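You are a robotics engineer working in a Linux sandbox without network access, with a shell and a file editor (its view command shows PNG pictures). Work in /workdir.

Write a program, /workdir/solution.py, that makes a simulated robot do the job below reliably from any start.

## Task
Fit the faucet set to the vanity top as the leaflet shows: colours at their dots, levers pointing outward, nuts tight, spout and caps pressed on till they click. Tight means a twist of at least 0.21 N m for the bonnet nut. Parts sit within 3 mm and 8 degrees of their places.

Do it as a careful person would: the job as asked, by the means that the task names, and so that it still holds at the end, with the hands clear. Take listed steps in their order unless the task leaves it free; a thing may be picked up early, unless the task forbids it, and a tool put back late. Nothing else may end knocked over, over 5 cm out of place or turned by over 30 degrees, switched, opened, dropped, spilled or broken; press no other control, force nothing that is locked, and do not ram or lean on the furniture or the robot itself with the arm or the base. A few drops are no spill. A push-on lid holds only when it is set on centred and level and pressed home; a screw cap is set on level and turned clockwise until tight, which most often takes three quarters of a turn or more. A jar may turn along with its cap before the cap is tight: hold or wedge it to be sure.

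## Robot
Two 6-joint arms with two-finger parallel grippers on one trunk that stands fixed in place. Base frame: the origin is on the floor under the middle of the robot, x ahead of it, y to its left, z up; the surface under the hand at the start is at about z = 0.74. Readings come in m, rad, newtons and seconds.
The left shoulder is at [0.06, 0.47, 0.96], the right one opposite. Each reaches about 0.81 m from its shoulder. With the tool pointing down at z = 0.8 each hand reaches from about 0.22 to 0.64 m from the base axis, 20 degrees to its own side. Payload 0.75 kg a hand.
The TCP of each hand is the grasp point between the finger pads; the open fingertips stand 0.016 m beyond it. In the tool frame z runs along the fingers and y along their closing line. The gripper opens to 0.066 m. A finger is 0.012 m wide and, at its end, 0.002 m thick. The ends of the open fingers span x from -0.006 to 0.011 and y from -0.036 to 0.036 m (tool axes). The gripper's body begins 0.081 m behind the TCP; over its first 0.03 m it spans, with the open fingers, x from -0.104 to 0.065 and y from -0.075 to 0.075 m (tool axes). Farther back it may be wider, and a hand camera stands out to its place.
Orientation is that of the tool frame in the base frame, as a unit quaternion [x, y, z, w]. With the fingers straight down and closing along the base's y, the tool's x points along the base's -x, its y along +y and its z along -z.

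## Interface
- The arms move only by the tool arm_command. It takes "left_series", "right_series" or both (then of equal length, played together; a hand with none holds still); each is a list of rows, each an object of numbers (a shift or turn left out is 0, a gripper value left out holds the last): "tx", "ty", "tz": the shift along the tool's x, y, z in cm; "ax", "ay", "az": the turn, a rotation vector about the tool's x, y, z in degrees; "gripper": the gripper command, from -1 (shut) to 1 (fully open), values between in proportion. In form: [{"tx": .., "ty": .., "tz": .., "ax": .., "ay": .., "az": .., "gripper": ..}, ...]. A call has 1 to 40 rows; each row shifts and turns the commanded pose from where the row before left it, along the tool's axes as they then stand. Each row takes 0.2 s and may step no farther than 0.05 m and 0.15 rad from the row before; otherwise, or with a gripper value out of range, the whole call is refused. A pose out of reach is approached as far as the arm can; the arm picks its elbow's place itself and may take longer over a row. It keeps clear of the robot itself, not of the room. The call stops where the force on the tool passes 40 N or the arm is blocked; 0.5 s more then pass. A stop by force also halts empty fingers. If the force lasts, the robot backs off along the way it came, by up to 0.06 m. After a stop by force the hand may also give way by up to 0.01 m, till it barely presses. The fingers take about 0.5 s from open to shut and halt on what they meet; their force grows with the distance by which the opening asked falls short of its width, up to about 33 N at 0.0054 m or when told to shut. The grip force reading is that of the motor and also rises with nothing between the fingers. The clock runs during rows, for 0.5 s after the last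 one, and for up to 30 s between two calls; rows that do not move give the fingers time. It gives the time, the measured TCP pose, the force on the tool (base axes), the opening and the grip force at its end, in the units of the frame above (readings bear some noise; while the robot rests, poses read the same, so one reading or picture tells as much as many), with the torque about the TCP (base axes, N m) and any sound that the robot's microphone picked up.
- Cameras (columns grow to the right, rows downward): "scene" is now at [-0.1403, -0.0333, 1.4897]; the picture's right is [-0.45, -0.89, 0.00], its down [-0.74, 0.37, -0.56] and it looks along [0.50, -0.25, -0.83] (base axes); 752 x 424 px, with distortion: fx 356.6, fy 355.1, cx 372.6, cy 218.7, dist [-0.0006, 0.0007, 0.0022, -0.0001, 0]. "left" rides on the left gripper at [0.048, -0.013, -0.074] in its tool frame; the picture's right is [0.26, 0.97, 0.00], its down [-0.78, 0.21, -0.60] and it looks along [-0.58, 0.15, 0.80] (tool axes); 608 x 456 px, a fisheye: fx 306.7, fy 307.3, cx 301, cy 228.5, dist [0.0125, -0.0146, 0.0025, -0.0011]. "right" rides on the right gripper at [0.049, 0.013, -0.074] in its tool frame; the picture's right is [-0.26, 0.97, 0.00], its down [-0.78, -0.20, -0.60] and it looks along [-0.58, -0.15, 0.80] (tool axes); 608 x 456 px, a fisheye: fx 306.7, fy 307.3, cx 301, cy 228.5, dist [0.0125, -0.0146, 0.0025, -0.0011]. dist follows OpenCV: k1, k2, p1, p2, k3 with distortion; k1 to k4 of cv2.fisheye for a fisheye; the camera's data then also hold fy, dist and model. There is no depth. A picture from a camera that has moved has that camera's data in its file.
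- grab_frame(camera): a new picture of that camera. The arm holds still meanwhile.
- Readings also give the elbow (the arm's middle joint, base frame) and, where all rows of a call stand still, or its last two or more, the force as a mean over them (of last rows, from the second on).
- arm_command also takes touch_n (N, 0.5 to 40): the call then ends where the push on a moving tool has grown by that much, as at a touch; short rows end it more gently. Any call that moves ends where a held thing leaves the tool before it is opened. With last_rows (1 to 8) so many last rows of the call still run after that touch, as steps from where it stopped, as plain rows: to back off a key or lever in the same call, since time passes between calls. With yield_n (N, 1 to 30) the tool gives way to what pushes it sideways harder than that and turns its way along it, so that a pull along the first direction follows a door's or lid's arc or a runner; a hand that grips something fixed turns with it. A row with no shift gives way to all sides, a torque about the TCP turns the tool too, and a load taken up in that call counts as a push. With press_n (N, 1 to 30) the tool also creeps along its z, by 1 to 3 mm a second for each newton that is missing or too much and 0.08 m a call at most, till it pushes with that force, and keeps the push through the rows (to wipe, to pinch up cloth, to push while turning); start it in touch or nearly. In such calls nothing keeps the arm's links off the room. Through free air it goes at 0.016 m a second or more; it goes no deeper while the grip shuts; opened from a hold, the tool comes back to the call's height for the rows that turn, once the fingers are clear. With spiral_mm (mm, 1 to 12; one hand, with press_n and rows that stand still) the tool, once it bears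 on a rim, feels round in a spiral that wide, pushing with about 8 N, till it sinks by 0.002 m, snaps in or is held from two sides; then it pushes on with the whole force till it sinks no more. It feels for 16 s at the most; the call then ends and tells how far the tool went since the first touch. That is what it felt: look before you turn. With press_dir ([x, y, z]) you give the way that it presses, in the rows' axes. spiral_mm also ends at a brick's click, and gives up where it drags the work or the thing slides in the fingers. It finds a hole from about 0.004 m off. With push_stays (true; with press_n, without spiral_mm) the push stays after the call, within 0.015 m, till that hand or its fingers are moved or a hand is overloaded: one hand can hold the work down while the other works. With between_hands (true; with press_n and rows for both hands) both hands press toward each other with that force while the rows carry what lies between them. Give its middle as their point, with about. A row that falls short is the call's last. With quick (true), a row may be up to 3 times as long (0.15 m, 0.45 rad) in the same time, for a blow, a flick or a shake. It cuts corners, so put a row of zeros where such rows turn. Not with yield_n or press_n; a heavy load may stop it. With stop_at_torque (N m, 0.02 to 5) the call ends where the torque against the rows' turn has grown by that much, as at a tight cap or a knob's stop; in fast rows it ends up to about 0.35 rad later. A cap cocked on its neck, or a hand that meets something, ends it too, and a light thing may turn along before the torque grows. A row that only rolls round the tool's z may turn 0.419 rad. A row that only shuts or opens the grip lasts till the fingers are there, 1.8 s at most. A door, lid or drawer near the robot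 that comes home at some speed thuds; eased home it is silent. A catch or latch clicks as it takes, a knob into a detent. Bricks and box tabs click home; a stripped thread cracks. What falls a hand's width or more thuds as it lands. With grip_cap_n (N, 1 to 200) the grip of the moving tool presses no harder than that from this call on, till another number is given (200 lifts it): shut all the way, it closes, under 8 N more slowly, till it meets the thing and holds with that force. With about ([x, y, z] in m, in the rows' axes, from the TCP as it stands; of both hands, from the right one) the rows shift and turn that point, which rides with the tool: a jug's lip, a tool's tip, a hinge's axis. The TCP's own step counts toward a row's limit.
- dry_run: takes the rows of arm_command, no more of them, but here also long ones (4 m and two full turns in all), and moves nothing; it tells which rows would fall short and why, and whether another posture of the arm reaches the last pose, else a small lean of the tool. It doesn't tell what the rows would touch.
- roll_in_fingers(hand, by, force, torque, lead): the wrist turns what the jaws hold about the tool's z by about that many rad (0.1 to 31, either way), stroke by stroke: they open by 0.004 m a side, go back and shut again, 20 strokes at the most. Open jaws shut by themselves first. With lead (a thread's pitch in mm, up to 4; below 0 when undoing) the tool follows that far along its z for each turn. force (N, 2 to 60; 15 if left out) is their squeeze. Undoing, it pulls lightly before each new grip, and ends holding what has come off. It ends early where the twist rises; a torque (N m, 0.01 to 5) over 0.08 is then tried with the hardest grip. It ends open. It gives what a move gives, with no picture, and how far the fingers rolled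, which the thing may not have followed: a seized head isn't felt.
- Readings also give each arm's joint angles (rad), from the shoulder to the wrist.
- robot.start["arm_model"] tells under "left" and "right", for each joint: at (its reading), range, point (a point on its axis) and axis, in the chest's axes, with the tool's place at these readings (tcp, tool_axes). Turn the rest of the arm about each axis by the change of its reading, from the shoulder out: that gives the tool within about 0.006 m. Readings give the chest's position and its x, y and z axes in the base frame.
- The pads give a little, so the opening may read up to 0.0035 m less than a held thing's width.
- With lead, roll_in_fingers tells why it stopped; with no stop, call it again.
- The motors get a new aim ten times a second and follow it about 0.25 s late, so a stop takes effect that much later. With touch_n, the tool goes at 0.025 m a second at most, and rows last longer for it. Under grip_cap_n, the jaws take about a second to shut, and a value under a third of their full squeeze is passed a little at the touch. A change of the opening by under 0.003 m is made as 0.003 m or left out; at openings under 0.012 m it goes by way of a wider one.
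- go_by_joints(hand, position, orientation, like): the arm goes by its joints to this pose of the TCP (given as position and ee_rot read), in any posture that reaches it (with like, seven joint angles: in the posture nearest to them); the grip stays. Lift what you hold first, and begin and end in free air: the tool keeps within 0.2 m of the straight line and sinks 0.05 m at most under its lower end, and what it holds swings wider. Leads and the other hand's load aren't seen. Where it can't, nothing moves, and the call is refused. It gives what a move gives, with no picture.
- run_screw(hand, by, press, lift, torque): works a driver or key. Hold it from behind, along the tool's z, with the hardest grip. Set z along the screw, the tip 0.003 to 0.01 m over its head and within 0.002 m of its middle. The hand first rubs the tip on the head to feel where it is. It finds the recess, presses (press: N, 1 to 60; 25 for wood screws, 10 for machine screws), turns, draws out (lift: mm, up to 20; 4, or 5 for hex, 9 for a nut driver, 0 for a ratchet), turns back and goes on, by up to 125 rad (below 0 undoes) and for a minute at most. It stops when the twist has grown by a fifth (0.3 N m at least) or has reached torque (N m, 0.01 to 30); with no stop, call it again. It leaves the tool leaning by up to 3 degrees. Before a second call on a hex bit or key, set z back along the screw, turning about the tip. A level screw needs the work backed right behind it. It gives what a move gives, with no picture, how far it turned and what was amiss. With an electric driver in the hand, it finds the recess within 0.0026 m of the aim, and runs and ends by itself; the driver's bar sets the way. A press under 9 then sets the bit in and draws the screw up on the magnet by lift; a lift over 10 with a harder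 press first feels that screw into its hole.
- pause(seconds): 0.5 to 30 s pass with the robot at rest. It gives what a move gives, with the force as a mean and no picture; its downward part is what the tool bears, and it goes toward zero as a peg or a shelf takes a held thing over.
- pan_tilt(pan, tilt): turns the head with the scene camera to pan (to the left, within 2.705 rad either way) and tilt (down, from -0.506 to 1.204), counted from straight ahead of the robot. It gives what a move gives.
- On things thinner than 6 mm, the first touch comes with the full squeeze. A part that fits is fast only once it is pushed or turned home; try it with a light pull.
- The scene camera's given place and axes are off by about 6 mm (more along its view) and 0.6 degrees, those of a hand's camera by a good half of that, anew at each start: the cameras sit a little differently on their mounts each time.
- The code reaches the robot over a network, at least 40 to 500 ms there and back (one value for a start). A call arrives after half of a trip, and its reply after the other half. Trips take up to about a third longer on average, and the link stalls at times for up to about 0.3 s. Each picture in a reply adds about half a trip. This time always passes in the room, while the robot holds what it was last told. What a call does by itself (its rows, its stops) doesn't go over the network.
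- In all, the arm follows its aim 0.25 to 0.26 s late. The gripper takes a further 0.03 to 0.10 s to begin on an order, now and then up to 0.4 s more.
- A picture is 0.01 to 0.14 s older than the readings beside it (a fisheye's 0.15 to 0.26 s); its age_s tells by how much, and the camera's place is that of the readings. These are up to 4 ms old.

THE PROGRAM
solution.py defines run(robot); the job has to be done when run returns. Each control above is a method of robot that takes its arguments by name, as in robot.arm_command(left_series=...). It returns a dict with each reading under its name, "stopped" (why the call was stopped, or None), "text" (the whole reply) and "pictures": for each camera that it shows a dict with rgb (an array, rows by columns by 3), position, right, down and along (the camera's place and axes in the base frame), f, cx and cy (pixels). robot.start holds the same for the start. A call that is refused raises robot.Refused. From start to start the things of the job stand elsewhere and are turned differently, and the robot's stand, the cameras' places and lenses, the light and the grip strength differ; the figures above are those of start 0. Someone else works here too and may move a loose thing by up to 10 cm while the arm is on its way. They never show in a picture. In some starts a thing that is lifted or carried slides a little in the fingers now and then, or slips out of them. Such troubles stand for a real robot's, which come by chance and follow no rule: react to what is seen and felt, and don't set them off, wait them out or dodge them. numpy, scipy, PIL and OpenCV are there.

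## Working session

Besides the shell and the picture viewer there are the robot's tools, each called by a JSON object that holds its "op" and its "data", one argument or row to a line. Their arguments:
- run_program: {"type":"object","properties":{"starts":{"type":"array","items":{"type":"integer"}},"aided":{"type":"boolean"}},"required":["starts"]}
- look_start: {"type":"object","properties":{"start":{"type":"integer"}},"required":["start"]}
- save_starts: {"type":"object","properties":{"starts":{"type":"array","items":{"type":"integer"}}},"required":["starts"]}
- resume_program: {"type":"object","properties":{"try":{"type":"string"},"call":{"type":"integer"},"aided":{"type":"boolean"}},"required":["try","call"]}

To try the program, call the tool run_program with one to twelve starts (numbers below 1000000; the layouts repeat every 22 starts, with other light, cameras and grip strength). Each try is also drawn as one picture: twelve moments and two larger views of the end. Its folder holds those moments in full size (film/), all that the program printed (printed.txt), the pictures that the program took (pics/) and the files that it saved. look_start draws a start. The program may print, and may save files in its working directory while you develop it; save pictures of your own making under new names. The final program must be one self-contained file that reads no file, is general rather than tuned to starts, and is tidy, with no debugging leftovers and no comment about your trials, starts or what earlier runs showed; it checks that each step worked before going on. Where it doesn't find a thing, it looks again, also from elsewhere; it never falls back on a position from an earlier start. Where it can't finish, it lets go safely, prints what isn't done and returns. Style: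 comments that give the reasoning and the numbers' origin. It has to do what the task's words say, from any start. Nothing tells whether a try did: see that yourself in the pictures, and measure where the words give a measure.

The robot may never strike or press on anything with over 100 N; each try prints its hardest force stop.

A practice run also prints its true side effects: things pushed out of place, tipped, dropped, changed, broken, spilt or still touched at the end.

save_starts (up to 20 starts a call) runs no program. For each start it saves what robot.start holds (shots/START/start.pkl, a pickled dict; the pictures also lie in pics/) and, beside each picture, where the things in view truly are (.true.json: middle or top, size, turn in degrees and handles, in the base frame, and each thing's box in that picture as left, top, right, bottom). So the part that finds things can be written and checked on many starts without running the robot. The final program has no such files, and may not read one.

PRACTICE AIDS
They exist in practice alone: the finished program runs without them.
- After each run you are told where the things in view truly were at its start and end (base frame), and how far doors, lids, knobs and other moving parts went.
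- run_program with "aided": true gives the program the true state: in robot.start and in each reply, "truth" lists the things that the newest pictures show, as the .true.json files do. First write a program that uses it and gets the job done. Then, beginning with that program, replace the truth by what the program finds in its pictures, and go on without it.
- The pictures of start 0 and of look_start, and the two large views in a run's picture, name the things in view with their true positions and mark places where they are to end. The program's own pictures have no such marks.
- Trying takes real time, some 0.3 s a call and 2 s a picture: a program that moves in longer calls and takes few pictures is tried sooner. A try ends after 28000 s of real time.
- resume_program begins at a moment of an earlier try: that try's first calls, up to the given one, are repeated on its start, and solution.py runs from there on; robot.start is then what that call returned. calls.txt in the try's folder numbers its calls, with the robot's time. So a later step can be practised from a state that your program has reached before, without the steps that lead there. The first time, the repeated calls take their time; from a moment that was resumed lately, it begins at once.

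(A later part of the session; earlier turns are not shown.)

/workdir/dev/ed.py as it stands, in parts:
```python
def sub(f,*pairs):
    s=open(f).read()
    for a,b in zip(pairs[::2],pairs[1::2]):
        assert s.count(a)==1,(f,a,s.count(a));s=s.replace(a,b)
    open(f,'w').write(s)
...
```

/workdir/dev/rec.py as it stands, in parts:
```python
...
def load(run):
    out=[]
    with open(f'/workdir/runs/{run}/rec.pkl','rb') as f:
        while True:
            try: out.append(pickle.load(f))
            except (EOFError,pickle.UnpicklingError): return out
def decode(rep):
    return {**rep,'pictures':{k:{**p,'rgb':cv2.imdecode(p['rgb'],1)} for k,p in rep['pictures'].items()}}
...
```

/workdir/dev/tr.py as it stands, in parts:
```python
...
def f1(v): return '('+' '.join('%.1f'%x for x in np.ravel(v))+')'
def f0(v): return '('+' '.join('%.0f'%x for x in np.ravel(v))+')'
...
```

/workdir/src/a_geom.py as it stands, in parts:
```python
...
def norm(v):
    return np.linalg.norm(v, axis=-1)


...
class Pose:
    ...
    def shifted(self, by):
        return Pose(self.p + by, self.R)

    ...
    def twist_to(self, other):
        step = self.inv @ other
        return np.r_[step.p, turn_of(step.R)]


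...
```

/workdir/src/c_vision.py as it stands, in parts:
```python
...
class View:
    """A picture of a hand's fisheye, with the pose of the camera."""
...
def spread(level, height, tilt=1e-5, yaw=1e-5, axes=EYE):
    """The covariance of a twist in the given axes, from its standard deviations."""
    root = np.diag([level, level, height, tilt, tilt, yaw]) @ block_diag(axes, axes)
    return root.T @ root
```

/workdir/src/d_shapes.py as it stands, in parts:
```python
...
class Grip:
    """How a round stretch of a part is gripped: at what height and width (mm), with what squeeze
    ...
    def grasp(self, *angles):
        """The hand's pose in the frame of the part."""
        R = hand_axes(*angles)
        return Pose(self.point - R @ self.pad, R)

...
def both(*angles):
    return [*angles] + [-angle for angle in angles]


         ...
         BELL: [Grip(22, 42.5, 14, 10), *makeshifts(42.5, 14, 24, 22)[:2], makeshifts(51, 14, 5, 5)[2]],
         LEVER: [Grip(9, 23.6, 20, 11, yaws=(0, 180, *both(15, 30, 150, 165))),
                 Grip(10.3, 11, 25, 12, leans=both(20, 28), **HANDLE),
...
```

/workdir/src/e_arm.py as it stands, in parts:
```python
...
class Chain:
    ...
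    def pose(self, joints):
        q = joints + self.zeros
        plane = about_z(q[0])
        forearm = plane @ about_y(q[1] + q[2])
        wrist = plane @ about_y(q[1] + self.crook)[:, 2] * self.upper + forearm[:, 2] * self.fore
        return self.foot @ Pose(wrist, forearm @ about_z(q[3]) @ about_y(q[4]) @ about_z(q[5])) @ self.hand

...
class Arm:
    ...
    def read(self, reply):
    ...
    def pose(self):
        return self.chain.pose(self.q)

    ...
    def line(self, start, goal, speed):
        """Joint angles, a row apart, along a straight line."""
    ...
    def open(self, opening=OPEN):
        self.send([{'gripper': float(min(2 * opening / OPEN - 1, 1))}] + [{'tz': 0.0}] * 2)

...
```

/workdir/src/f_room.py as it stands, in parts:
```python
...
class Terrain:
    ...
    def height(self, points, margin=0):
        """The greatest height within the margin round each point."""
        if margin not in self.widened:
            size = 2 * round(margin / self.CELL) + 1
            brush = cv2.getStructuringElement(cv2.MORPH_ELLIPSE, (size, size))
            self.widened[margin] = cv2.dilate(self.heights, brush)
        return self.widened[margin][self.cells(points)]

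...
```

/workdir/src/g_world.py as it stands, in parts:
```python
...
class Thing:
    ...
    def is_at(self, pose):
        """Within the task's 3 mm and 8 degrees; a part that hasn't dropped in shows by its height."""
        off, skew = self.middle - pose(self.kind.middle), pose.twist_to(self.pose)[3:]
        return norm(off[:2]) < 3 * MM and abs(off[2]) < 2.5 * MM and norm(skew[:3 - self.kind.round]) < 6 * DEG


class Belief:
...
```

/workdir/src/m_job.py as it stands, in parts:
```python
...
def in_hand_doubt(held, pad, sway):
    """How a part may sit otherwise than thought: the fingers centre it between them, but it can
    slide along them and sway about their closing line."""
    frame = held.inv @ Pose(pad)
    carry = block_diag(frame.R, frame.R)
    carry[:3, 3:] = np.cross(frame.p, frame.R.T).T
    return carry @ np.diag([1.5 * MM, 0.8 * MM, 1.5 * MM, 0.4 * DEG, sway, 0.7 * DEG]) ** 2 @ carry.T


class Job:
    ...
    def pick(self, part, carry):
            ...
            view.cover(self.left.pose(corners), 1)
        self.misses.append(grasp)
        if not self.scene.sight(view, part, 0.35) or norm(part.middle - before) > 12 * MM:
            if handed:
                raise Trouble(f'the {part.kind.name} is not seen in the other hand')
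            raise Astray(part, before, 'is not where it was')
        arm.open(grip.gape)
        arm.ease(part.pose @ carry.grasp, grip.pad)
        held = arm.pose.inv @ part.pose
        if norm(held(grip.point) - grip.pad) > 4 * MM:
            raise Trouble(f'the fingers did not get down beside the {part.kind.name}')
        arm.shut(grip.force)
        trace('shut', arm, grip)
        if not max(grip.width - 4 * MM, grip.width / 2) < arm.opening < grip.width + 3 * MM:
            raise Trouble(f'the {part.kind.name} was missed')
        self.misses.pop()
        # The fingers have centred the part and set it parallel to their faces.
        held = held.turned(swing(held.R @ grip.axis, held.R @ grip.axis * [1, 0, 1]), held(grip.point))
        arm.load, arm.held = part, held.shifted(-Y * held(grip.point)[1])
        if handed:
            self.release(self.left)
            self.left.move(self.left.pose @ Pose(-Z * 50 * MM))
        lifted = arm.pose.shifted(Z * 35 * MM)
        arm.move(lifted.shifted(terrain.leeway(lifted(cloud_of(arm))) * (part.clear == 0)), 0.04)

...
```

```bash
cd /workdir; cat src/e_arm.py
```

```text
# ---------------------------------------------------------------- arms

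class Trouble(Exception):
    """A step didn't work; it may be tried again."""


class Astray(Trouble):
    """A part has to be looked for, round the place where it last was."""

    def __init__(self, part, place, why):
        super().__init__(f'the {part.kind.name} {why}')
        self.part, self.place = part, place


ROW = 0.2   # seconds
# The joints act as springs with friction. How far each gives (rad per N m), and the torque at
# which it starts to move backward and forward, are measured in free air.
GIVE = np.array([0.008, 0.0064, 0.0052, 0.012, 0.012, 0.03])
FRICTION = np.array([[-0.3, -1.9, -1.35, -0.08, -0.3, -0.04], [0.3, 1.15, 1.35, 0.08, 0.3, 0.04]])
BEARING = GIVE * FRICTION[1] * [0, 1, 0, 0, 0, 0]   # the lead with which the hand is about to sink
PITCHING = np.array([0, 1, 1, 0, 1, 0], bool)   # the joints whose torque stands out from the noise
# How far the true arm may differ from its model: six joint zeros, two link lengths, and the
# twists of its foot and of its hand.
ARM_DOUBT = block_diag(np.diag(np.repeat([0.7, 2.2], 3) * DEG) ** 2, np.eye(2) * (2 * MM) ** 2,
                       spread(6 * MM, 2 * MM, 0.3 * DEG), spread(1 * MM, 1.5 * MM, 0.3 * DEG))
# Silhouette edges of a finger and corners of its blade and root, in mm in the tool frame with y
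# counted from its gripping face; triangulated from the hand cameras at several openings.
FINGER_EDGES = (((-0.5, 0.0, 17.5), (-22.8, 6.1, -44.5), 24), ((9.0, 0.3, 16.1), (3.6, 0.1, 15.8), 6),
                ((8.7, 2.7, 15.9), (16.4, 18.4, -22.0), 24))
FINGER_BLADE = np.array([(11, 0, 16), (1.5, 0, 16), (10, 2.5, 16), (22, 5.5, -38), (20, 24.5, -37),
                         (-25, 6.6, -51), (-25, 25, -51)]) * MM
FINGER_ROOT = np.array([(x, y, z) for y in (6.5, 25) for x, z in
                        ((22, -39), (27, -43), (28, -49), (21, -59), (20, -81), (-20, -81), (-25, -53))]) * MM


def fingers(points, opening):
    return [(points + Y * opening / 2) * [1, side, 1] for side in (1, -1)]


def about_y(angle):
    c, s = np.cos(angle), np.sin(angle)
    return np.array([[c, 0, s], [0, 1, 0], [-s, 0, c]])


def about_z(angle):
    c, s = np.cos(angle), np.sin(angle)
    return np.array([[c, -s, 0], [s, c, 0], [0, 0, 1]])


class Chain:
    """Kinematics of a turning foot, shoulder, elbow and three-axis wrist, with their errors."""

    def __init__(self, shoulder, lengths, crook, errors):
        self.zeros = errors[:6]
        self.upper, self.fore = lengths[:2] + errors[6:8]
        self.crook = crook
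        self.foot = Pose(shoulder).nudged(errors[8:14])
        self.hand = Pose(Z * lengths[2]).nudged(errors[14:20])
        self.from_foot, self.from_hand = self.foot.inv, self.hand.inv

    def pose(self, joints):
        q = joints + self.zeros
        plane = about_z(q[0])
        forearm = plane @ about_y(q[1] + q[2])
        wrist = plane @ about_y(q[1] + self.crook)[:, 2] * self.upper + forearm[:, 2] * self.fore
        return self.foot @ Pose(wrist, forearm @ about_z(q[3]) @ about_y(q[4]) @ about_z(q[5])) @ self.hand

    def joints(self, pose, like=np.zeros(6)):
        """The elbow-up joint angles for a tool pose, or None if it is too far. Of the wrist's two
        ways to bend, it takes the one that is more like the given posture."""
        wrist = self.from_foot @ pose @ self.from_hand
        far = norm(wrist.p)
        if not 0.12 < far < self.upper + self.fore:
            return None
        slope = np.arccos(wrist.p[2] / far)
        upper = slope - np.arccos((far ** 2 + self.upper ** 2 - self.fore ** 2) / (2 * far * self.upper))
        fore = slope + np.arccos((far ** 2 + self.fore ** 2 - self.upper ** 2) / (2 * far * self.fore))
        R = (about_z(heading(wrist.p)) @ about_y(fore)).T @ wrist.R
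        way = 1 if np.cos(heading(R[:, 2]) - like[3]) > 0 else -1
        return np.array([heading(wrist.p), upper - self.crook, fore - upper + self.crook, heading(way * R[:, 2]),
                         way * np.arccos(np.clip(R[2, 2], -1, 1)), heading(way * R[2] * [-1, 1, 0])]) - self.zeros

    def jacobian(self, joints, point=(0, 0, 0)):
        """Shift of a point of the tool and turn of the tool, per turn of each joint."""
        here = self.pose(joints)
        moved = [self.pose(joints + step) for step in np.eye(6) * 1e-5]
        return np.transpose([np.r_[m(point) - here(point), turn_of(m.R @ here.R.T)] for m in moved]) / 1e-5


def camera_of(picture):
    axes = Rotation.from_matrix(np.c_[picture['right'], picture['down'], picture['along']])
    return Pose(picture['position'], axes.as_matrix())


class Arm:
    """One arm with its hand and camera. Poses are true ones, as far as calibration knows them."""

    def __init__(self, robot, side):
        self.robot, self.side = robot, side
        model = robot.start['arm_model'][side]
        self.signs = np.ones(6) if side == 'right' else np.array([-1, 1, 1, -1, 1, -1])
        self.limits = np.delete(model['range'], 2, 0).T
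        shoulder, elbow, wrist = np.array(model['point'])[[1, 3, 5]]
        self.shoulder = shoulder + robot.start['chest position']
        outward = about_z(self.signs[0] * model['at'][0])[:, 0]
        crook = np.arctan2((elbow - shoulder) @ outward, (elbow - shoulder)[2]) - model['at'][1]
        self.build = self.shoulder, norm([elbow - shoulder, wrist - elbow, model['tcp'] - wrist]), crook
        self.errors = np.zeros(len(ARM_DOUBT))
        self.nominal = self.chain = Chain(*self.build, self.errors)
        self.drift = np.zeros(6)   # the way each joint was last driven, or 0 if that isn't known
        self.load = self.held = self.grip = None   # the part in hand, its pose there, and the grip on it
        self.clicked = False
        self.read(robot.start)
        self.mount = self.read_mount = self.pose.inv @ camera_of(robot.start['pictures'][side])

    def read(self, reply):
        self.reply = reply
        reading = {key[len(self.side) + 1:]: value for key, value in reply.items() if key.startswith(self.side)}
        # The joints and the turn read to about 0.6 mrad, the position to 0.08 mm: all are merged.
        q = np.delete(reading['joint angles'], 2) * self.signs
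        pose, weights = self.nominal.pose(q), np.repeat([0.6 / 0.08, 1], 3)
        off = np.r_[reading['position'] - pose.p, turn_of(Rotation.from_quat(reading['ee_rot']).as_matrix() @ pose.R.T)]
        slopes = self.nominal.jacobian(q) * weights[:, None]
        self.q = q + np.linalg.solve(slopes.T @ slopes + np.eye(6), slopes.T @ (off * weights))
        self.force = np.array(reading.get('mean force', reading['force']))
        self.torque, self.opening = np.array(reading['ft_torque']), reading['gripper_width']
        self.clicked |= bool(re.search('heard:.*(snap|click)', reply['text']))

    @property
    def pose(self):
        return self.chain.pose(self.q)

    def bearing(self, point):
        return heading(np.asarray(point) - self.shoulder)

    def reach(self, pose, margin=0.0, like=np.zeros(6)):
        """Joint angles for the pose, if it keeps this far (rad) from stops and singular postures."""
        q = self.chain.joints(pose, like)
        if q is None or q[2] < self.chain.crook + 0.1 + 2 * margin or abs(q[4]) < 0.1 + margin:
            return None
        return q if np.all((q > self.limits[0] + 0.03 + margin) & (q < self.limits[1] - 0.03 - margin)) else None

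    def effort(self):
        """What each motor exerts beyond gravity. The force reading is reckoned from just that."""
        axes = self.nominal.jacobian(self.q, self.nominal.from_hand.p)
        felt = -np.r_[self.force @ axes[:3, :3], self.torque @ axes[3:, 3:]]
        return np.where(PITCHING, felt, 0.7 * self.drift * FRICTION[1])

    def aim(self):
        """Where the motors aim. Against an obstacle they stiffen to over twice their free rate."""
        effort = self.effort()
        free = np.clip(effort, *1.7 * FRICTION)
        return self.q + GIVE * (free + 0.4 * (effort - free))

    def push(self):
        """How hard the shoulder bears down at the hand, beyond its own friction."""
        return (self.effort()[1] - FRICTION[1, 1]) / norm((self.pose.p - self.shoulder)[:2])

    def free_push(self):
        """The push as it reads while the hand sinks freely. It reads less as long as the shoulder rests."""
        return np.clip(self.push(), 0.5, 2)

    def send(self, rows, **options):
        for first in range(0, len(rows), 40):
            series = {self.side + '_series': rows[first:first + 40]}
            self.read(self.robot.arm_command(**series, **options))
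            if self.load and (self.opening < self.grip.width / 2 or 'left the tool' in self.reply['text']):
                raise Astray(self.load, self.pose.p, 'slipped out of the fingers')
            if self.reply['stopped']:
                break
        return self.reply['stopped']

    def drive(self, aims, rest=2, **options):
        """Takes the motors' aim through these joint angles; the first is where it stands now."""
        poses = [self.nominal.pose(aim) for aim in aims]
        rows = []
        for a, b in zip(poses, poses[1:]):
            twist = a.twist_to(b)
            count = int(max(norm(twist[:3]) / 0.048, norm(twist[3:]) / 0.145)) + 1
            for i in range(count):
                step = np.r_[twist[:3] @ turn(twist[3:] * i / count) * 100, twist[3:] / DEG] / count
                rows.append(dict(zip(('tx', 'ty', 'tz', 'ax', 'ay', 'az'), step.tolist())))
        stopped = self.send(rows + [{'tz': 0.0}] * rest, **options)
        if stopped and not options:
            raise Trouble(f'the {self.side} hand was stopped: {stopped}')
        return stopped

    def follow(self, path, steady=False, **options):
        """Takes the joints along a path, each aim leading by what that joint's friction needs.
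        In a steady move, a joint that goes on as before is taken to have its lead already."""
        effort, last, aims = np.clip(self.effort(), *1.7 * FRICTION), self.q, [self.aim()]
        kept = (aims[0] - last - GIVE * effort) * steady
        for q in path:
            way = np.sign(q - last) * (np.abs(q - last) > 0.0007)
            starts = (way != 0) & ((way != self.drift) | (not steady))
            effort = np.where(starts, np.where(way > 0, FRICTION[1], FRICTION[0]) * (0.7 if steady else 1), effort)
            last, self.drift = np.where(way, q, last), np.where(way, way, self.drift)
            aims.append(last + GIVE * effort + kept)
        return self.drive(aims, **options)

    def line(self, start, goal, speed):
        """Joint angles, a row apart, along a straight line."""
        twist = start.twist_to(goal)
        count = int(max(norm(twist[:3]) / (ROW * speed), norm(twist[3:]) / 0.1)) + 1
        path = [self.reach(start.nudged(twist * (i + 1) / count), like=self.q) for i in range(count)]
        if any(q is None for q in path):
            raise Trouble(f'the {self.side} hand cannot reach')
        return path

    def sweep(self, start, end, speed=0.17):
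        """Joint angles, a row apart, with all joints turning evenly."""
        places = [self.chain.pose(q).p for q in np.linspace(start, end, 5)]
        count = int(max(norm(np.diff(places, axis=0)).sum() / (ROW * speed), norm((end - start)[3:]) / 0.125)) + 2
        return list(np.linspace(start, end, count)[1:])

    def move(self, goal, speed=0.08, **options):
        return self.follow(self.line(self.pose, goal, speed), **options)

    def veer(self, aside, point):
        """The turn of the joints that shifts a point of the tool aside. That is left to the
        wrist, which has far less friction than shoulder and elbow."""
        slopes = self.chain.jacobian(self.q, point)[:2] * [0, 0, 0, 1, 1, 0]
        return np.linalg.solve(slopes.T @ slopes + 0.003 * np.eye(6), slopes.T @ aside[:2])

    def inch(self, step, aside, point):
        path = self.line(self.pose, self.pose.shifted(step), 0.015)
        self.follow(path + self.veer(aside, point), steady=True)

    def bear(self, more, aside, point):
        """Adds so many newtons to a plumb push at a point of the tool. Aiming lower instead
        would tip the hand, as the wrist would go on while the shoulder is held up."""
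        aim, levers = self.aim(), self.chain.jacobian(self.q, point)[2]
        self.drive([aim, aim - 0.6 * GIVE * levers * more + self.veer(aside, point)], rest=1)

    def ease(self, goal, point):
        """Comes down to the goal from above, so that the friction stays the same, and steers a
        point of the tool onto its place."""
        for above in (12 * MM, 9 * MM):
            off = goal(point) - self.pose(point)
            if norm(off[:2]) > 2.5 * MM or off[2] < -above - 6 * MM or norm(self.pose.twist_to(goal)[3:]) > 1.2 * DEG:
                self.move(goal.shifted(Z * above))
        for _ in range(8):
            off = goal(point) - self.pose(point)
            trace('ease', self, off)
            if off[2] > -1 * MM or self.push() > 7:
                break
            self.inch(Z * max(off[2], -4 * MM), 0.7 * off, point)

    def relax(self):
        """Takes the strain out of the joints, so that the hand won't jump when it lets go."""
        self.drive([self.aim(), self.q + BEARING / 2])

    def open(self, opening=OPEN):
        self.send([{'gripper': float(min(2 * opening / OPEN - 1, 1))}] + [{'tz': 0.0}] * 2)

    def shut(self, force):
        self.send([{'gripper': -1.0}] + [{'tz': 0.0}] * 3, grip_cap_n=float(force))
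        if self.opening > self.grip.width:   # a light grip closes slowly
            self.send([{'tz': 0.0}] * 6)

    def nudge(self, change):
        self.errors = self.errors + change
        self.chain = Chain(*self.build, self.errors)

    def snap(self):
        picture = self.robot.grab_frame(camera=self.side)['pictures'][self.side]
        return picture, self.nominal.joints(camera_of(picture) @ self.read_mount.inv, self.q), self.opening

    def find_mount(self, snaps):
        """Finds how the camera sits from where the fingers show. In the mean of several pictures
        they alone stay sharp."""
        picture, _, opening = snaps[0]
        mean = np.sqrt(np.mean([snap[0]['rgb'].astype(np.float32) ** 2 for snap in snaps], 0))
        view = View({**picture, 'rgb': mean}, self.mount)
        view.grain = 100
        edges = Wire(*[line(*ends, count) for a, b, count in FINGER_EDGES
                       for ends in fingers(np.array([a, b]) * MM, opening)])
        match = view.fit(edges, Pose(), spread(3 * MM, 3 * MM, 0.2 * DEG, 0.2 * DEG),
                         reaches=(20, 14, 10, 6, 4, 2, 1.5, 1.2))
        if match.score < 0.6:
            raise Trouble(f'the {self.side} camera does not show the fingers')
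        self.mount = match.pose.inv @ self.mount

    def look(self):
        return HandView(self, *self.snap())


class HandView(View):
    """A picture with the fingers masked, whose pose keeps up with the arm's calibration."""

    def __init__(self, arm, picture, q, opening):
        super().__init__(picture)
        self.arm, self.q, self.opening = arm, q, opening
        self.chain = self.colours = None
        for corners in fingers(FINGER_BLADE, opening) + fingers(FINGER_ROOT, opening):
            self.cover(self.hand(corners))

    @property
    def hand(self):
        return self.arm.chain.pose(self.q)

    @property
    def pose(self):
        if self.chain is not self.arm.chain:
            self.chain, self.camera = self.arm.chain, self.hand @ self.arm.mount
        return self.camera
```

```bash
cd /workdir; cat src/k_plan.py; cat dev/rec.py dev/f.py dev/o.sh dev/ed.py
```

```text
# ---------------------------------------------------------------- planning

def cloud_of(arm):
    """Points of the hand and of what it holds."""
    points = hand_points(arm.opening)
    return points if arm.load is None else np.r_[points, arm.held(arm.load.kind.points)]


def ascent(arm, start, level):
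    """Joint angles from a posture up to a level, as plumb as the arm's reach allows."""
    pose, path = arm.chain.pose(start), [start]
    inward, rise = unit((arm.shoulder - pose.p) * [1, 1, 0]), max(level - pose.p[2], 0)
    for step in np.diff(np.linspace(0, rise, int(np.ceil(rise / 0.025)) + 1)):
        pose = pose.shifted(Z * step)
        for _ in range(30):
            q = arm.reach(pose, 0.03, path[-1])
            if q is not None:
                break
            pose = pose.shifted(inward * 4 * MM)
        else:
            return path
        path.append(q)
    return path


def route(arm, goal, terrain):
    """The lowest way up, across and down to the goal that clears everything."""
    cloud, end = cloud_of(arm), arm.reach(goal)
    if end is None:
        raise Trouble(f'the {arm.side} hand cannot reach')
    for level in np.arange(TABLE + 0.05, TABLE + 0.45, 0.03):
        up, down = ascent(arm, arm.q, level), ascent(arm, end, level)
        across = arm.sweep(up[-1], down[-1])
        if all(terrain.headroom(arm.chain.pose(q)(cloud), 20 * MM) > 18 * MM for q in [up[-1]] + across):
            return up[1:] + across + down[-2::-1]
    raise Trouble(f'the {arm.side} hand finds no free way')


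def strain(arm, q):
    """What a posture costs: a nearly straight elbow or wrist steers badly."""
    return (3 * max(0, 0.9 - q[2] + arm.chain.crook) ** 2 + 6 * max(0, 0.6 - abs(q[4])) ** 2
            + 0.3 * q[3] ** 2 + 0.06 * q[5] ** 2)


def rate(arm, hand, cloud, terrain, rise):
    """The cost of having the hand there and drawing it straight up; infinite if it can't be."""
    if hand.axis[2] > -0.3 or abs(hand.R[2, 1]) > 0.8:   # the fingers have to come down on either side
        return np.inf
    low, high = (arm.reach(hand.shifted(Z * height), 0.04) for height in (-5 * MM, rise))
    if low is None or high is None or max(abs(low[3]), abs(high[3])) > 1.4 or low[4] * high[4] < 0:
        return np.inf
    points = hand(cloud)
    # The vanity's rim overhangs its feet, so tips that come aslant may reach a little way under it.
    under = (points[:, 2] < TABLE + 25 * MM) & (terrain.height(points, 4 * MM) > DECK - MM)
    points[under, :2] -= hand.axis[:2] * 12 * MM
    if terrain.headroom(points, 2 * MM) < 0:
        return np.inf
    return strain(arm, high) + sum(cost for margin, cost in ((4 * MM, 2), (8 * MM, 0.7), (20 * MM, 0.2))
                                   if terrain.headroom(points, margin) < 0)


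class Stop:
    """A pose in which a part rests, or is held aloft for the other hand, and how far it has to
    rise from there to be clear."""

    def __init__(self, pose, clear=0.0, aloft=False):
        self.pose, self.clear, self.aloft = pose, clear, aloft


class Carry:
    """A way to take a part to a stop: the arm, its grip and grasp, and the part's pose at the end."""

    def __init__(self, cost=np.inf, arm=None, grip=None, grasp=None, stop=None, end=None):
        self.cost, self.arm, self.grip, self.grasp, self.stop, self.end = cost, arm, grip, grasp, stop, end


TURNS = [Pose(R=turn(Z * yaw * DEG)) for yaw in range(0, 360, 15)]


def turns(arm, kind, grip, grasp, stop, terrain):
    """A round part may be turned at will: the turns in which the grasp does at the stop, with
    their costs, the best first."""
    cloud, found = hand_points(grip.gape), []
    for way in TURNS if kind.round else TURNS[:1]:
        hand = stop.pose @ way @ grasp
        cost = rate(arm, hand, cloud, terrain, max(stop.clear, 15 * MM) + 22 * MM)
        if cost < np.inf:
            tilt = np.arccos(min(-hand.axis[2], 1))
            found.append((cost + tilt ** 2 + 0.25 * tilt + hand.R[2, 1] ** 2, way))
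    return sorted(found, key=lambda pair: pair[0])


def takings(arm, kind, grips, start, terrain, misses=()):
    """The ways to take a part, the best first. Hand poses like those that have missed cost more."""
    def penalty(hand):
        return sum(3 * np.exp(-norm(hand.twist_to(miss) / np.repeat([0.03, 0.6], 3)) ** 2) for miss in misses)

    found = []
    for grip in grips:
        for grasp in grip.grasps(kind):
            found += cheapest(Carry(cost + grip.cost + penalty(start.pose @ way @ grasp), arm, grip, way @ grasp)
                              for cost, way in turns(arm, kind, grip, grasp, start, terrain))[:1]
    return cheapest(found)[:20]


def carries(kind, ways, stop, terrain):
    """Those of the ways that also do at the stop, the best first."""
    return cheapest(Carry(taking.cost + cost, taking.arm, taking.grip, taking.grasp, stop, stop.pose @ way)
                    for taking in ways for cost, way in turns(taking.arm, kind, taking.grip, taking.grasp, stop, terrain))


def cheapest(ways):
    return sorted(ways, key=lambda way: way.cost)


class Planner:
    """Finds the next carry on a part's best way to its goal, which only the right arm reaches."""

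    def __init__(self, scene, part, goal, misses):
        self.scene, self.part, self.kind, self.goal, self.misses = scene, part, part.kind, goal, misses
        self.right, self.left = scene.arms
        self.terrain = scene.terrain([part])

    def finish(self, start, giver=None):
        """The best carry from a stop to the goal. At a stop aloft, the giver's hand is in the way."""
        grips, terrain = [grip for grip in GRIPS[self.kind] if not grip.rough], self.terrain
        if giver:
            terrain = self.scene.terrain([self.part], [giver(body) for body in hand_bodies(OPEN / 2)])
        ways = takings(self.right, self.kind, grips, start, terrain, self.misses)
        return (carries(self.kind, ways, self.goal, terrain) + [Carry()])[0]

    def stops(self, arm):
        """Free places on the table and on the vanity's rim that suit this arm and the right one."""
        kind, stops = self.kind, []
        table = box(range(-260, 41, 30), both(*range(270, 481, 30)), [-85])
        rim = box(range(-180, -50, 30), both(171), [0])[:0 if kind in CARTRIDGES else None]   # they topple easily
        points = sorted(self.scene.vanity.pose(np.r_[table, rim]),
                        key=lambda point: sum((norm(point - a.shoulder) - 0.45) ** 2 for a in (arm, self.right)))
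        low = [point for point in points if point[2] < DECK - MM and point[0] > 0.27]

        def free(places, posture):
            body, near = posture(kind.points), self.terrain.height
            return [Stop(posture.shifted(place)) for place in places if near(place + body, 16 * MM).max() < place[2] + MM
                    and near(place + 1.3 * body).min() > place[2] - MM]

        if kind is PIN and arm is self.left:
            stops += [Stop(Pose(point + Z * 0.11), aloft=True) for point in low[:6:2]]
        elif kind not in (PIN, SPOUT):
            stops += [stop for yaw in range(0, 1 if kind.round else 360, 90)
                      for stop in free(points, kind.resting(-Z, yaw * DEG))[:16:2 if kind.round else 5]]
        if self.part.pose.axis[2] < 0.7:
            # What has fallen over may have to be laid on its side first. A lever tips there by itself.
            sides = [-X] if kind is LEVER else kind.falls[:1 if kind.round else 2]
            roomy = [point for point in low if self.terrain.height(point, 60 * MM) < DECK - 0.03]
            stops += [stop for posture in kind.postures(sides, 45) for stop in free(roomy, posture)[:8:4]]
        return stops

    def next_carry(self):
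        kind, start = self.kind, Stop(self.part.pose, self.part.clear)
        held = [Carry(0.0, arm, arm.grip, arm.held.inv) for arm in self.scene.arms if arm.load]
        best = Carry()
        if not held:
            best = self.finish(start)
        elif self.left.load and kind is PIN:
            best = self.finish(start, self.left.pose)
        elif self.right.load and not self.right.grip.rough:
            best = (carries(kind, held, self.goal, self.terrain) + [best])[0]
        total, detour = best.cost, 1.5
        for arm in () if total < (np.inf if held else 2) else [held[0].arm] if held else self.scene.arms:
            grips = PASSING if kind is PIN and arm is self.left else GRIPS[kind]
            ways = held or takings(arm, kind, grips, start, self.terrain, self.misses)
            for stop in self.stops(arm):
                ways = [way for way in ways if way.cost + detour < total]
                for first in carries(kind, ways, stop, self.terrain)[:24 if stop.aloft else 1:2]:
                    if first.cost + detour < total:
                        # The giver is taken to be a little higher, as the part may slide down in its fingers.
                        rest = self.finish(Stop(first.end), stop.aloft and first.end.shifted(Z * 6 * MM) @ first.grasp).cost
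                        if first.end.axis[2] > start.pose.axis[2] + 0.5 and not stop.aloft:
                            rest = min(rest, 10)   # more upright is better, though the way on isn't in sight yet
                        if first.cost + detour + rest < total:
                            best, total = first, first.cost + detour + rest
        trace('plan', self.part, best, total)
        if total == np.inf:
            raise Trouble(f'no way was found to carry the {kind.name}')
        return best


def plan_strokes(arm, nut, terrain):
    """The hand's poses, 5 degrees apart, through the longest clockwise stroke round a nut.
    The farther away the nut is, the more the hand has to be tilted."""
    cloud, best, merit = hand_points(NUT_GRIP.gape), [], 0
    for tilt in np.arange(0, 40, 4) * DEG:
        stroke = []
        for yaw in arm.bearing(nut) + np.arange(100, -101, -5) * DEG:
            hand = Pose(nut) @ NUT_GRIP.grasp(yaw, tilt) @ Pose(X * 2 * MM)   # the nut nearer the wrist's axis
            stroke = stroke + [hand] if rate(arm, hand, cloud, terrain, 14 * MM) < 1.2 else []
            if len(stroke) / (1 + 8 * tilt) > merit:
                best, merit = stroke, len(stroke) / (1 + 8 * tilt)
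    if len(best) < 5:
        raise Trouble('the hand has no room to turn the nut')
    return best


def viewpoint(arm, target, distance, yaw=0.0, tilt=0.0, lean=0.0):
    """A hand pose that has the target in the part of the picture beyond the fingertips; tilted
    further where the arm is too short."""
    bearing = arm.bearing(target)
    for more in np.arange(0, 80, 3) * DEG:
        R = turn(about_z(bearing)[:, 1] * -more) @ hand_axes(bearing + yaw, tilt, lean)
        pose = Pose(target - R @ (arm.mount.p + distance * unit([-0.25, 0, 1])), R)
        if arm.reach(pose, 0.12) is not None:
            return pose
    return None


def lookouts(arm, target, distance, tilts, terrain):
    """Three hand poses from which the target is in plain sight: the nearest, then the most different."""
    eyes, chosen = {}, []
    for yaw, tilt in itertools.product(range(-75, 76, 25), tilts):
        pose = viewpoint(arm, target, distance, yaw * DEG, tilt * DEG)
        if pose and abs(arm.reach(pose)[3]) < 1.2 and terrain.headroom(pose(hand_points(OPEN)), 20 * MM) > 18 * MM:
            eyes[pose] = pose(arm.mount.p)
    plain = [pose for pose, eye in eyes.items()
             if terrain.headroom(np.linspace(target + 0.04 * unit(eye - target), eye, 40), 8 * MM) > 0]
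    while eyes and len(chosen) < min(3, len(eyes)):
        def novelty(pose):
            return min([norm(eyes[pose] - eyes[other]) for other in chosen],
                       default=-0.1 * norm(arm.pose.twist_to(pose))) + (pose in plain)

        chosen.append(max((pose for pose in eyes if pose not in chosen), key=novelty))
    return chosen
import pickle,gzip,cv2,numpy as np
class Rec:
    """logs every call (pictures by reference to their order)"""
    def __init__(s,robot):
        s.r=robot;s.start=robot.start;s.Refused=robot.Refused;s.f=open('rec.pkl','wb');s.n=0;s.put('start',{},robot.start)
    def put(s,name,kw,rep):
        rep=dict(rep);rep['pictures']={k:{**p,'rgb':cv2.imencode('.png',p['rgb'],[cv2.IMWRITE_PNG_COMPRESSION,1])[1]} for k,p in rep.get('pictures',{}).items()}
        pickle.dump((name,kw,rep),s.f);s.f.flush()
    def __getattr__(s,name):
        def call(**kw):
            rep=getattr(s.r,name)(**kw);s.n+=1;s.last=rep;s.put(name,kw,rep);return rep
        return call
def load(run):
    out=[]
    with open(f'/workdir/runs/{run}/rec.pkl','rb') as f:
        while True:
            try: out.append(pickle.load(f))
            except (EOFError,pickle.UnpicklingError): return out
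def decode(rep):
    return {**rep,'pictures':{k:{**p,'rgb':cv2.imdecode(p['rgb'],1)} for k,p in rep['pictures'].items()}}
class Replay:
    """feeds a recorded run's replies back, in order"""
    class Refused(Exception): pass
    def __init__(s,run): s.L=load(run);s.start=decode(s.L[0][2]);s.n=0
    def __getattr__(s,name):
        def call(**kw):
            s.n+=1;n,k,r=s.L[s.n];assert n==name,(s.n,n,name);return decode(r)
        return call
import sys,glob,re
for d in sorted(sum((glob.glob(f'/workdir/runs/{a}*') for a in sys.argv[1:]),[])):
    L=open(d+'/out.txt').read().split('\n');print('==',d.split('/')[-1],*[l for l in L if ' parts ' in l]);plan=0
    for i,l in enumerate(L):
        if 'PLAN' in l: plan=i
        if 'FAIL' in l or 'Error' in l: print('  ',re.sub(r' t\d+| q \(.*\) to',' ',L[plan])[:110].replace('PLAN ',''),'|',L[i-1][-70:] if i-1>plan else '','|',l.replace('; the commanded pose is now the measured one','').replace('  FAIL','').replace(' hand was stopped: stopped','')[:120])
o () 
{ 
    awk -v a=$2 -v b=$3 '{if($1+0>0)n=$1+0} n>=a&&n<=b' runs/$1/out.txt | cut -c1-${4:-200}
}
def sub(f,*pairs):
    s=open(f).read()
    for a,b in zip(pairs[::2],pairs[1::2]):
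        assert s.count(a)==1,(f,a,s.count(a));s=s.replace(a,b)
    open(f,'w').write(s)
def between(f,a,b,new):
    """replaces from the start of a up to (not including) b"""
    s=open(f).read();assert s.count(a)==1,(f,a,s.count(a));i=s.index(a);j=len(s) if b is None else s.index(b,i+1)
    open(f,'w').write(s[:i]+new+s[j:])
```

```bash
cd /workdir; python3 - <<'E'
import sys;sys.path.insert(0,'dev')
from ed import *
sub('src/m_job.py',
"""        held = arm.pose.inv @ part.pose
        if norm(held(grip.point) - grip.pad) > 4 * MM:""",
"""        held, point = arm.pose.inv @ part.pose, carry.grasp(grip.pad)
        if norm(held(point) - grip.pad) > 4 * MM:""",
"held.R @ grip.axis * [1, 0, 1]), held(grip.point))","held.R @ grip.axis * [1, 0, 1]), held(point))",
"held.shifted(-Y * held(grip.point)[1])","held.shifted(-Y * held(point)[1])",
'''    slide along them and sway about their closing line."""''','''    slide along them, sway about their closing line and roll on their faces."""''',
"""    return carry @ np.diag([1.5 * MM, 0.8 * MM, 1.5 * MM, 0.4 * DEG, sway, 0.7 * DEG]) ** 2 @ carry.T""",
"""    loose = np.diag([1.5 * MM, 0.8 * MM, 1.5 * MM, 0.4 * DEG, sway, 0.7 * DEG]) ** 2
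    return carry @ loose @ carry.T + spread(0, 0, yaw=3 * DEG)""")
sub('src/g_world.py',
'''        """Within the task's 3 mm and 8 degrees; a part that hasn't dropped in shows by its height."""
        off, skew = self.middle - pose(self.kind.middle), pose.twist_to(self.pose)[3:]
        return norm(off[:2]) < 3 * MM and abs(off[2]) < 2.5 * MM and norm(skew[:3 - self.kind.round]) < 6 * DEG''',
'''        """Within the task's 3 mm and 8 degrees; a part that hasn't dropped in shows by its height.
        A turn of 4 degrees takes a lever's middle 2 mm aside."""
        off, skew = self.pose(Z * self.kind.middle) - pose(Z * self.kind.middle), pose.twist_to(self.pose)[3:]
        return (norm(off[:2]) < 3 * MM and abs(off[2]) < 2.5 * MM and norm(skew[:2]) < 7 * DEG
                and (self.kind.round or abs(skew[2]) < 4 * DEG))''')
sub('src/d_shapes.py',
"LEVER: [Grip(9, 23.6, 20, 11, yaws=(0, 180, *both(15, 30, 150, 165))),",
"LEVER: [Grip(9, 23.6, 20, 11, yaws=(0, 180)), Grip(9, 23.6, 20, 11, cost=0.5, yaws=both(15, 30, 150, 165)),")
E
python3 dev/f.py 027; . dev/o.sh; o 027_start8 425 480 220; grep -h ease runs/027*/out.txt | awk '{print $(NF)}' | sed 's/).*//' | sort -n | awk '{a[NR]=$1} END{print NR, a[1],a[2],a[3],a[5],a[10],a[int(NR/10)],a[int(NR/2)],a[NR]}'
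```

```text
== 027_start2 19 parts [ 0.48 -0.14  0.83]
   156 bonnet nut (423 92 740) cost (2.7)  left g0 tilt 16/0  (301 26 825) | 166   ease (-1.1 0.9 -0.7)1 167   shut 31.3 of 32.2 10.2 | 168  the bonnet nut slipped out of the fingers
   529 base ring (402 -402 740) cost (0.4)  right g0 tilt -8/0  (482 -246 825) | 537   ease (-2.4 0.1 0.0)2 538   shut 51.0 of 52.8 5.8 | 539  the base ring slipped out of the fingers
== 027_start5 19 parts [ 0.48 -0.15  0.83]
   751 base ring (300 23 825) cost (0.3)  right g0 tilt 8/0  (479 -146 825) | 761   ease (-0.2 0.3 0.2)2 762   shut 50.8 of 52.8 4.0 | 763  the base ring slipped out of the fingers
   1220 spout (615 -531 758) cost (0.2)  right g0 tilt 8/0  (479 -146 837) | 1229   ease (0.7 -0.3 0.9)1 1230   shut 26.9 of 27.0 33.4 | 1231  the spout slipped out of the fingers
== 027_start7 19 parts [ 0.48 -0.16  0.83]
   710 seal sleeve (300 15 825) cost (0.2)  right g0 tilt 0/0  (478 -156 830) | 714   sight seal sleeve 0.14/1.00 (4.7 4.7 0.1) | 714  the seal sleeve is not where it was
   728 seal sleeve (267 41 837) cost (7.8)  right g4 tilt 56/9  (416 -326 825) | 737   ease (-0.5 -0.5 0.8)1 738   shut 0.0 of 24.2 0.1 | 738  the seal sleeve was missed
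   740 seal sleeve (266 33 837) cost (9.6)  right g4 tilt -124/0  (369 -641 752) | 744   sight seal sleeve 0.18/1.00 (-11.7 -1.4 0.2) | 744  the seal sleeve is not where it was
   803 seal sleeve (528 73 790) cost (13.2)  left g4 tilt 124/0  (317 182 752) | 806   sight seal sleeve 0.10/1.00 (9.9 -15.4 4.0) | 806  the seal sleeve is not where it was
   832 seal sleeve (560 86 809) cost (inf)   |  | 832  no way was found to carry the seal sleeve
   832 seal sleeve (560 86 809) cost (inf)   |  | 832  no way was found to carry the seal sleeve
   832 seal sleeve (560 86 809) cost (inf)   |  | 832  no way was found to carry the seal sleeve
   832 seal sleeve (560 86 809) cost (inf)   |   File "/workdir/src/m_job.py", line 370, in persist |     trace('FAIL', trouble)
   832 seal sleeve (560 86 809) cost (inf)   |   File "<string>", line 14, in trace | RuntimeError: too many: no way was found to carry the seal sleeve
== 027_start8 19 parts [ 0.43 -0.3   0.83]
   77 blue cartridge (564 79 746) cost (2.1)  left g0 tilt 24/0  (377 -32 740) | 87   ease (-0.7 0.7 -3.3)1 89   shut 20.0 of 13.0 12.7 | 89  the blue cartridge was missed
   461 base ring (225 -543 740) cost (7.1)  right g4 tilt 8/0  (366 -131 825) | 465   sight base ring 0.39/0.82 (-0.5 0.8 -0.1) | 470   ease (-0.6 0.6 0.7)-0 470  the fingers did not get down beside the base ring
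   470 base ring (224 -542 740) cost (7.5)  right g4 tilt -32/0  (254 -781 740) | 473   sight base ring 0.22/0.61 (1.0 0.2 0.4) | 473  the base ring is not where it was
   470 base ring (224 -542 740) cost (7.5)  right g4 tilt -32/0  (254 -781 740) | 554   hunt base ring 0.23/0.22(561 46 772 0) | 554  the base ring is nowhere to be seen
   470 base ring (224 -542 740) cost (7.5)  right g4 tilt -32/0  (254 -781 740) |   File "/workdir/src/m_job.py", line 370, in persist |     trace('FAIL', trouble)
   470 base ring (224 -542 740) cost (7.5)  right g4 tilt -32/0  (254 -781 740) |   File "<string>", line 14, in trace | RuntimeError: too many: the base ring is nowhere to be seen
431   ease (0.6 -0.9 0.0)1 433   turn 0:-6 0:10 1:1 0:22 5:23 
443   ease (-0.6 0.0 0.4)1 445   turn 0:17 1:18 1:13 1:13 1:10 1:14 2:17 2:22 2:30 2:35 2:43 2:49 
461   vanity 0.66/0.92 (-0.0 -0.3 0.1)
461   sight bonnet nut 0.72/1.00 (0.1 0.6 -1.3)
461   sits (0.1 1.0 -1.3) (-2.8 -0.1 -0.0)
461   done bonnet nut | cartridge (428 -402 867) t0 y75.0; nut (428 -402 853) t0 y-38.0
461 PLAN base ring (225 -543 740) cost (7.1) t46 right g4 tilt 8/0 q (-0.4 0.2 2.6 -0.2 0.5 2.6) (0.9 0.4 1.7 0.0 0.9 0.1) to (366 -131 825)
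465   sight base ring 0.39/0.82 (-0.5 0.8 -0.1)
470   ease (-0.6 0.6 0.7)-0 470   FAIL the fingers did not get down beside the base ring
470 PLAN base ring (224 -542 740) cost (7.5) t49 right g4 tilt -32/0 q (-0.5 0.5 2.3 0.0 0.9 -0.0) (-1.1 0.8 1.5 0.0 1.4 -0.0) to (254 -781 740)
473   sight base ring 0.22/0.61 (1.0 0.2 0.4)
473   FAIL the base ring is not where it was
476   vanity 0.97/0.14 (0.2 -0.1 -0.0)
478   vanity 0.97/0.15 (0.1 -0.3 -0.1)
480   vanity 0.00/0.00 (-0.0 -0.0 0.0)
480   hunt base ring 0.28/0.35(226 -542 744 0) 0.00/0.35(224 -542 744 0) 0.17/0.19(186 -471 744 0)
223 -3.9 -3.2 -2.5 -2.1 -1.4 -0.6 2:24 825
```

```bash
cd /workdir; cat dev/h4.py; python3 dev/h4.py 027_start8 465 473 476 478 480; ls runs/027_start8/*.pkl runs/027_start7/*.pkl
```

```text
import sys;sys.path.insert(0,'/workdir/dev')
import rec,cv2,numpy as np
L=rec.load(sys.argv[1]);ims=[]
for n in map(int,sys.argv[2:]):
    while not L[n][2].get('pictures'): n+=1
    for k,p in rec.decode(L[n][2])['pictures'].items():
        im=np.ascontiguousarray(cv2.resize(p['rgb'],(608,456))[::-1,::-1,::-1]);cv2.putText(im,str(n),(5,20),0,.6,(255,255,255),2);ims.append(im)
c=min(len(ims),3 if len(ims)>4 else 2)
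while len(ims)%c: ims.append(ims[0]*0)
cv2.imwrite('/workdir/pics/m1.png',np.vstack([np.hstack(ims[i:i+c]) for i in range(0,len(ims),c)]))
runs/027_start7/done_155.pkl
runs/027_start7/done_342.pkl
runs/027_start7/done_37.pkl
runs/027_start7/done_526.pkl
runs/027_start7/done_562.pkl
runs/027_start7/done_623.pkl
runs/027_start7/done_686.pkl
runs/027_start7/done_99.pkl
runs/027_start7/hand.pkl
runs/027_start7/rec.pkl
runs/027_start8/done_148.pkl
runs/027_start8/done_301.pkl
runs/027_start8/done_43.pkl
runs/027_start8/done_461.pkl
runs/027_start8/done_77.pkl
runs/027_start8/hand.pkl
runs/027_start8/rec.pkl
```

View /workdir/pics/m1.png

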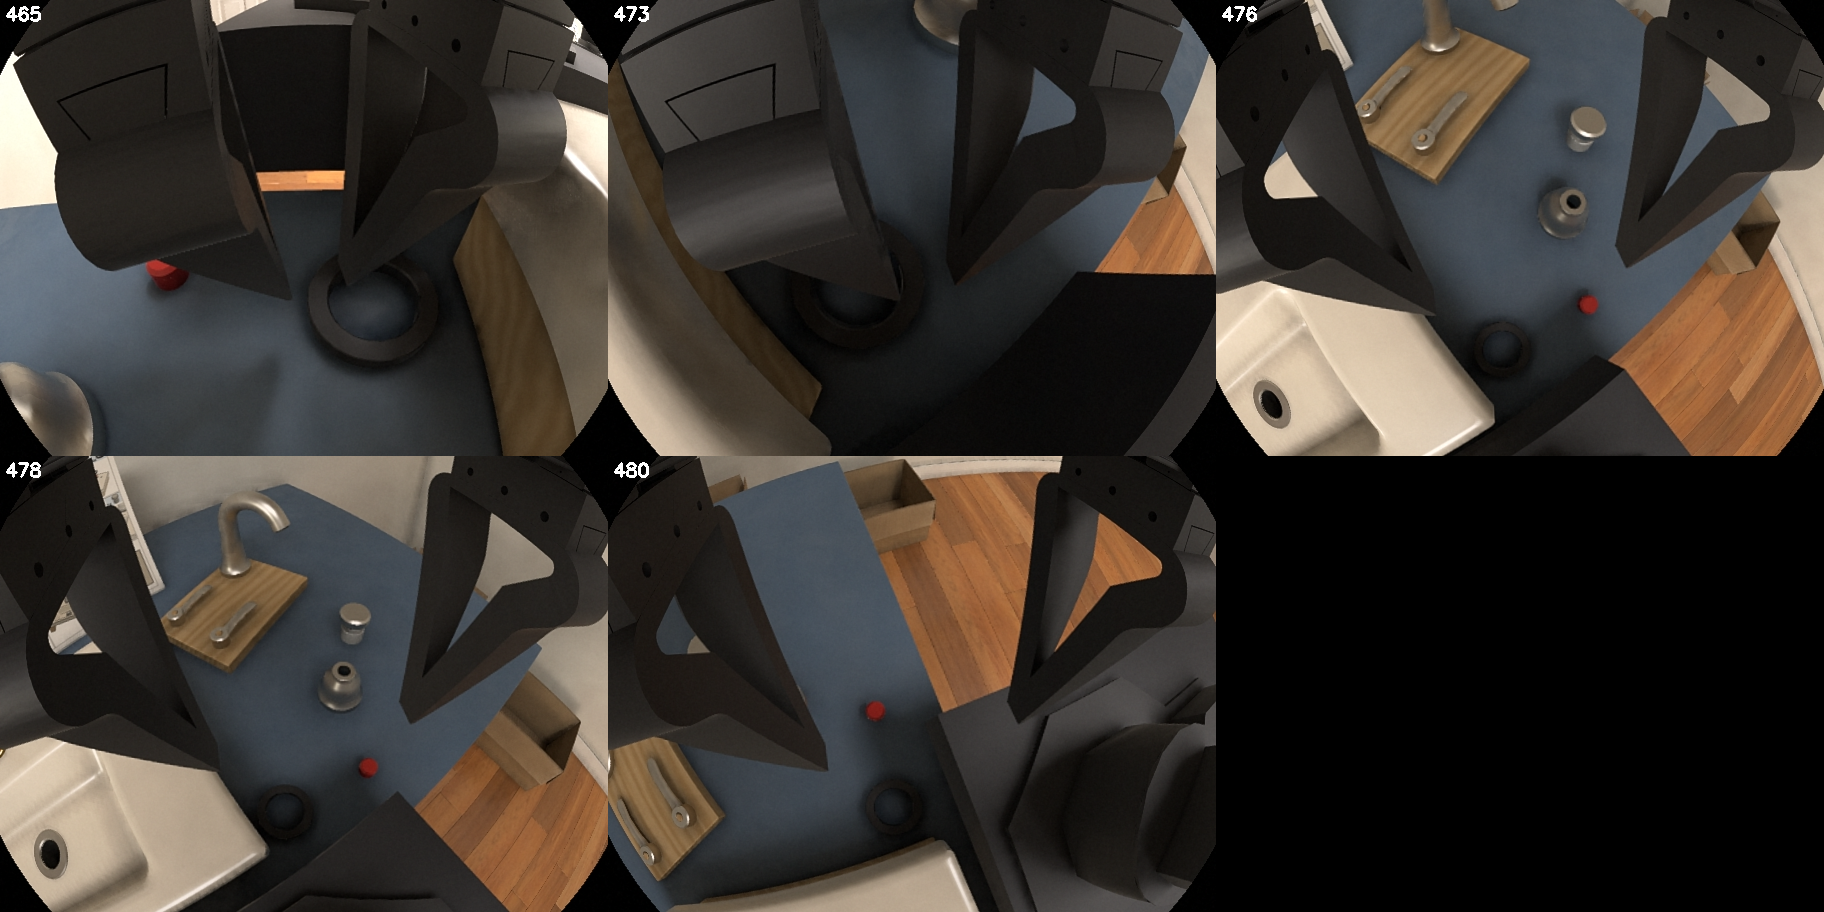

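```bash
cd /workdir; cat > dev/n1.py <<'E'
exec(open('/workdir/dev/lib.py').read());exec(open('/workdir/dev/tr.py').read())
for run in ('027_start8','027_start7','027_start2','027_start5','026_start0'):
    L=rec.load(run);ns=[i for i,l in enumerate(L) if l[0]=='grab_frame' and l[1]['camera']=='right'][4::6]
    B=[];S=[];G=[]
    for n in ns:
        v=View(rec.decode(L[n][2])['pictures']['right']);m=v.clear>0
        B.append(cv2.GaussianBlur(v.rgb.mean(2),(0,0),5)[m]);S.append(np.abs(v.slopes[0][m].astype(np.float32)));G.append(v.grain)
    B=np.concatenate(B);S=np.concatenate(S)
    print(run,'grain',f0(np.percentile(G,[10,50,90])))
    for lo,hi in ((5,15),(15,25),(25,40),(40,60),(60,100),(100,160),(160,230)):
        k=(B>lo)&(B<=hi);print('   ',lo,hi,k.sum(),f0(np.percentile(norm(S[k]),[25,50,75])),f1(np.median(S[k],0)))
E
python3 dev/n1.py
```

```text
027_start8 grain (20 20 22)
    5 15 44270 (4 7 13) (5.0 3.0 2.0)
    15 25 345377 (6 10 15) (7.0 3.0 3.0)
    25 40 667427 (7 11 18) (8.0 4.0 3.0)
    40 60 482835 (9 16 31) (12.0 6.0 4.0)
    60 100 1153438 (11 18 42) (14.0 7.0 5.0)
    100 160 694636 (16 37 113) (30.0 14.0 5.0)
    160 230 535732 (11 18 35) (14.0 6.0 5.0)
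027_start7 grain (20 20 34)
    5 15 7951 (3 5 8) (3.0 2.0 1.0)
    15 25 132616 (4 6 10) (4.0 2.0 2.0)
    25 40 256094 (5 8 13) (5.0 3.0 2.0)
    40 60 188190 (6 11 26) (8.0 4.0 2.0)
    60 100 308935 (10 24 94) (18.0 9.0 3.0)
    100 160 445336 (13 31 115) (26.0 11.0 4.0)
    160 230 460486 (9 17 50) (15.0 5.0 4.0)
027_start2 grain (20 22 33)
    5 15 27861 (2 4 7) (3.0 1.0 1.0)
    15 25 285158 (4 6 10) (4.0 2.0 2.0)
    25 40 436258 (5 8 13) (5.0 3.0 2.0)
    40 60 244782 (6 13 36) (10.0 4.0 2.0)
    60 100 724491 (8 14 39) (11.0 6.0 3.0)
    100 160 631862 (14 36 120) (30.0 12.0 4.0)
    160 230 526409 (9 15 37) (13.0 5.0 4.0)
027_start5 grain (23 30 39)
    5 15 3061 (6 10 14) (6.0 3.0 3.0)
    15 25 88616 (9 14 21) (9.0 5.0 5.0)
    25 40 408305 (12 17 26) (11.0 6.0 6.0)
    40 60 298962 (12 19 30) (13.0 6.0 6.0)
    60 100 563887 (15 25 45) (18.0 9.0 7.0)
    100 160 671452 (20 36 110) (28.0 14.0 8.0)
    160 230 587688 (18 31 83) (25.0 10.0 8.0)
026_start0 grain (33 36 42)
    5 15 12758 (9 14 21) (9.0 4.0 4.0)
    15 25 395305 (14 21 31) (14.0 6.0 6.0)
    25 40 1052691 (16 24 35) (16.0 8.0 8.0)
    40 60 609906 (17 27 43) (18.0 9.0 8.0)
    60 100 1122556 (22 37 85) (27.0 15.0 9.0)
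    100 160 1449485 (30 56 159) (46.0 15.0 11.0)
    160 230 1855643 (23 36 59) (26.0 11.0 10.0)
```

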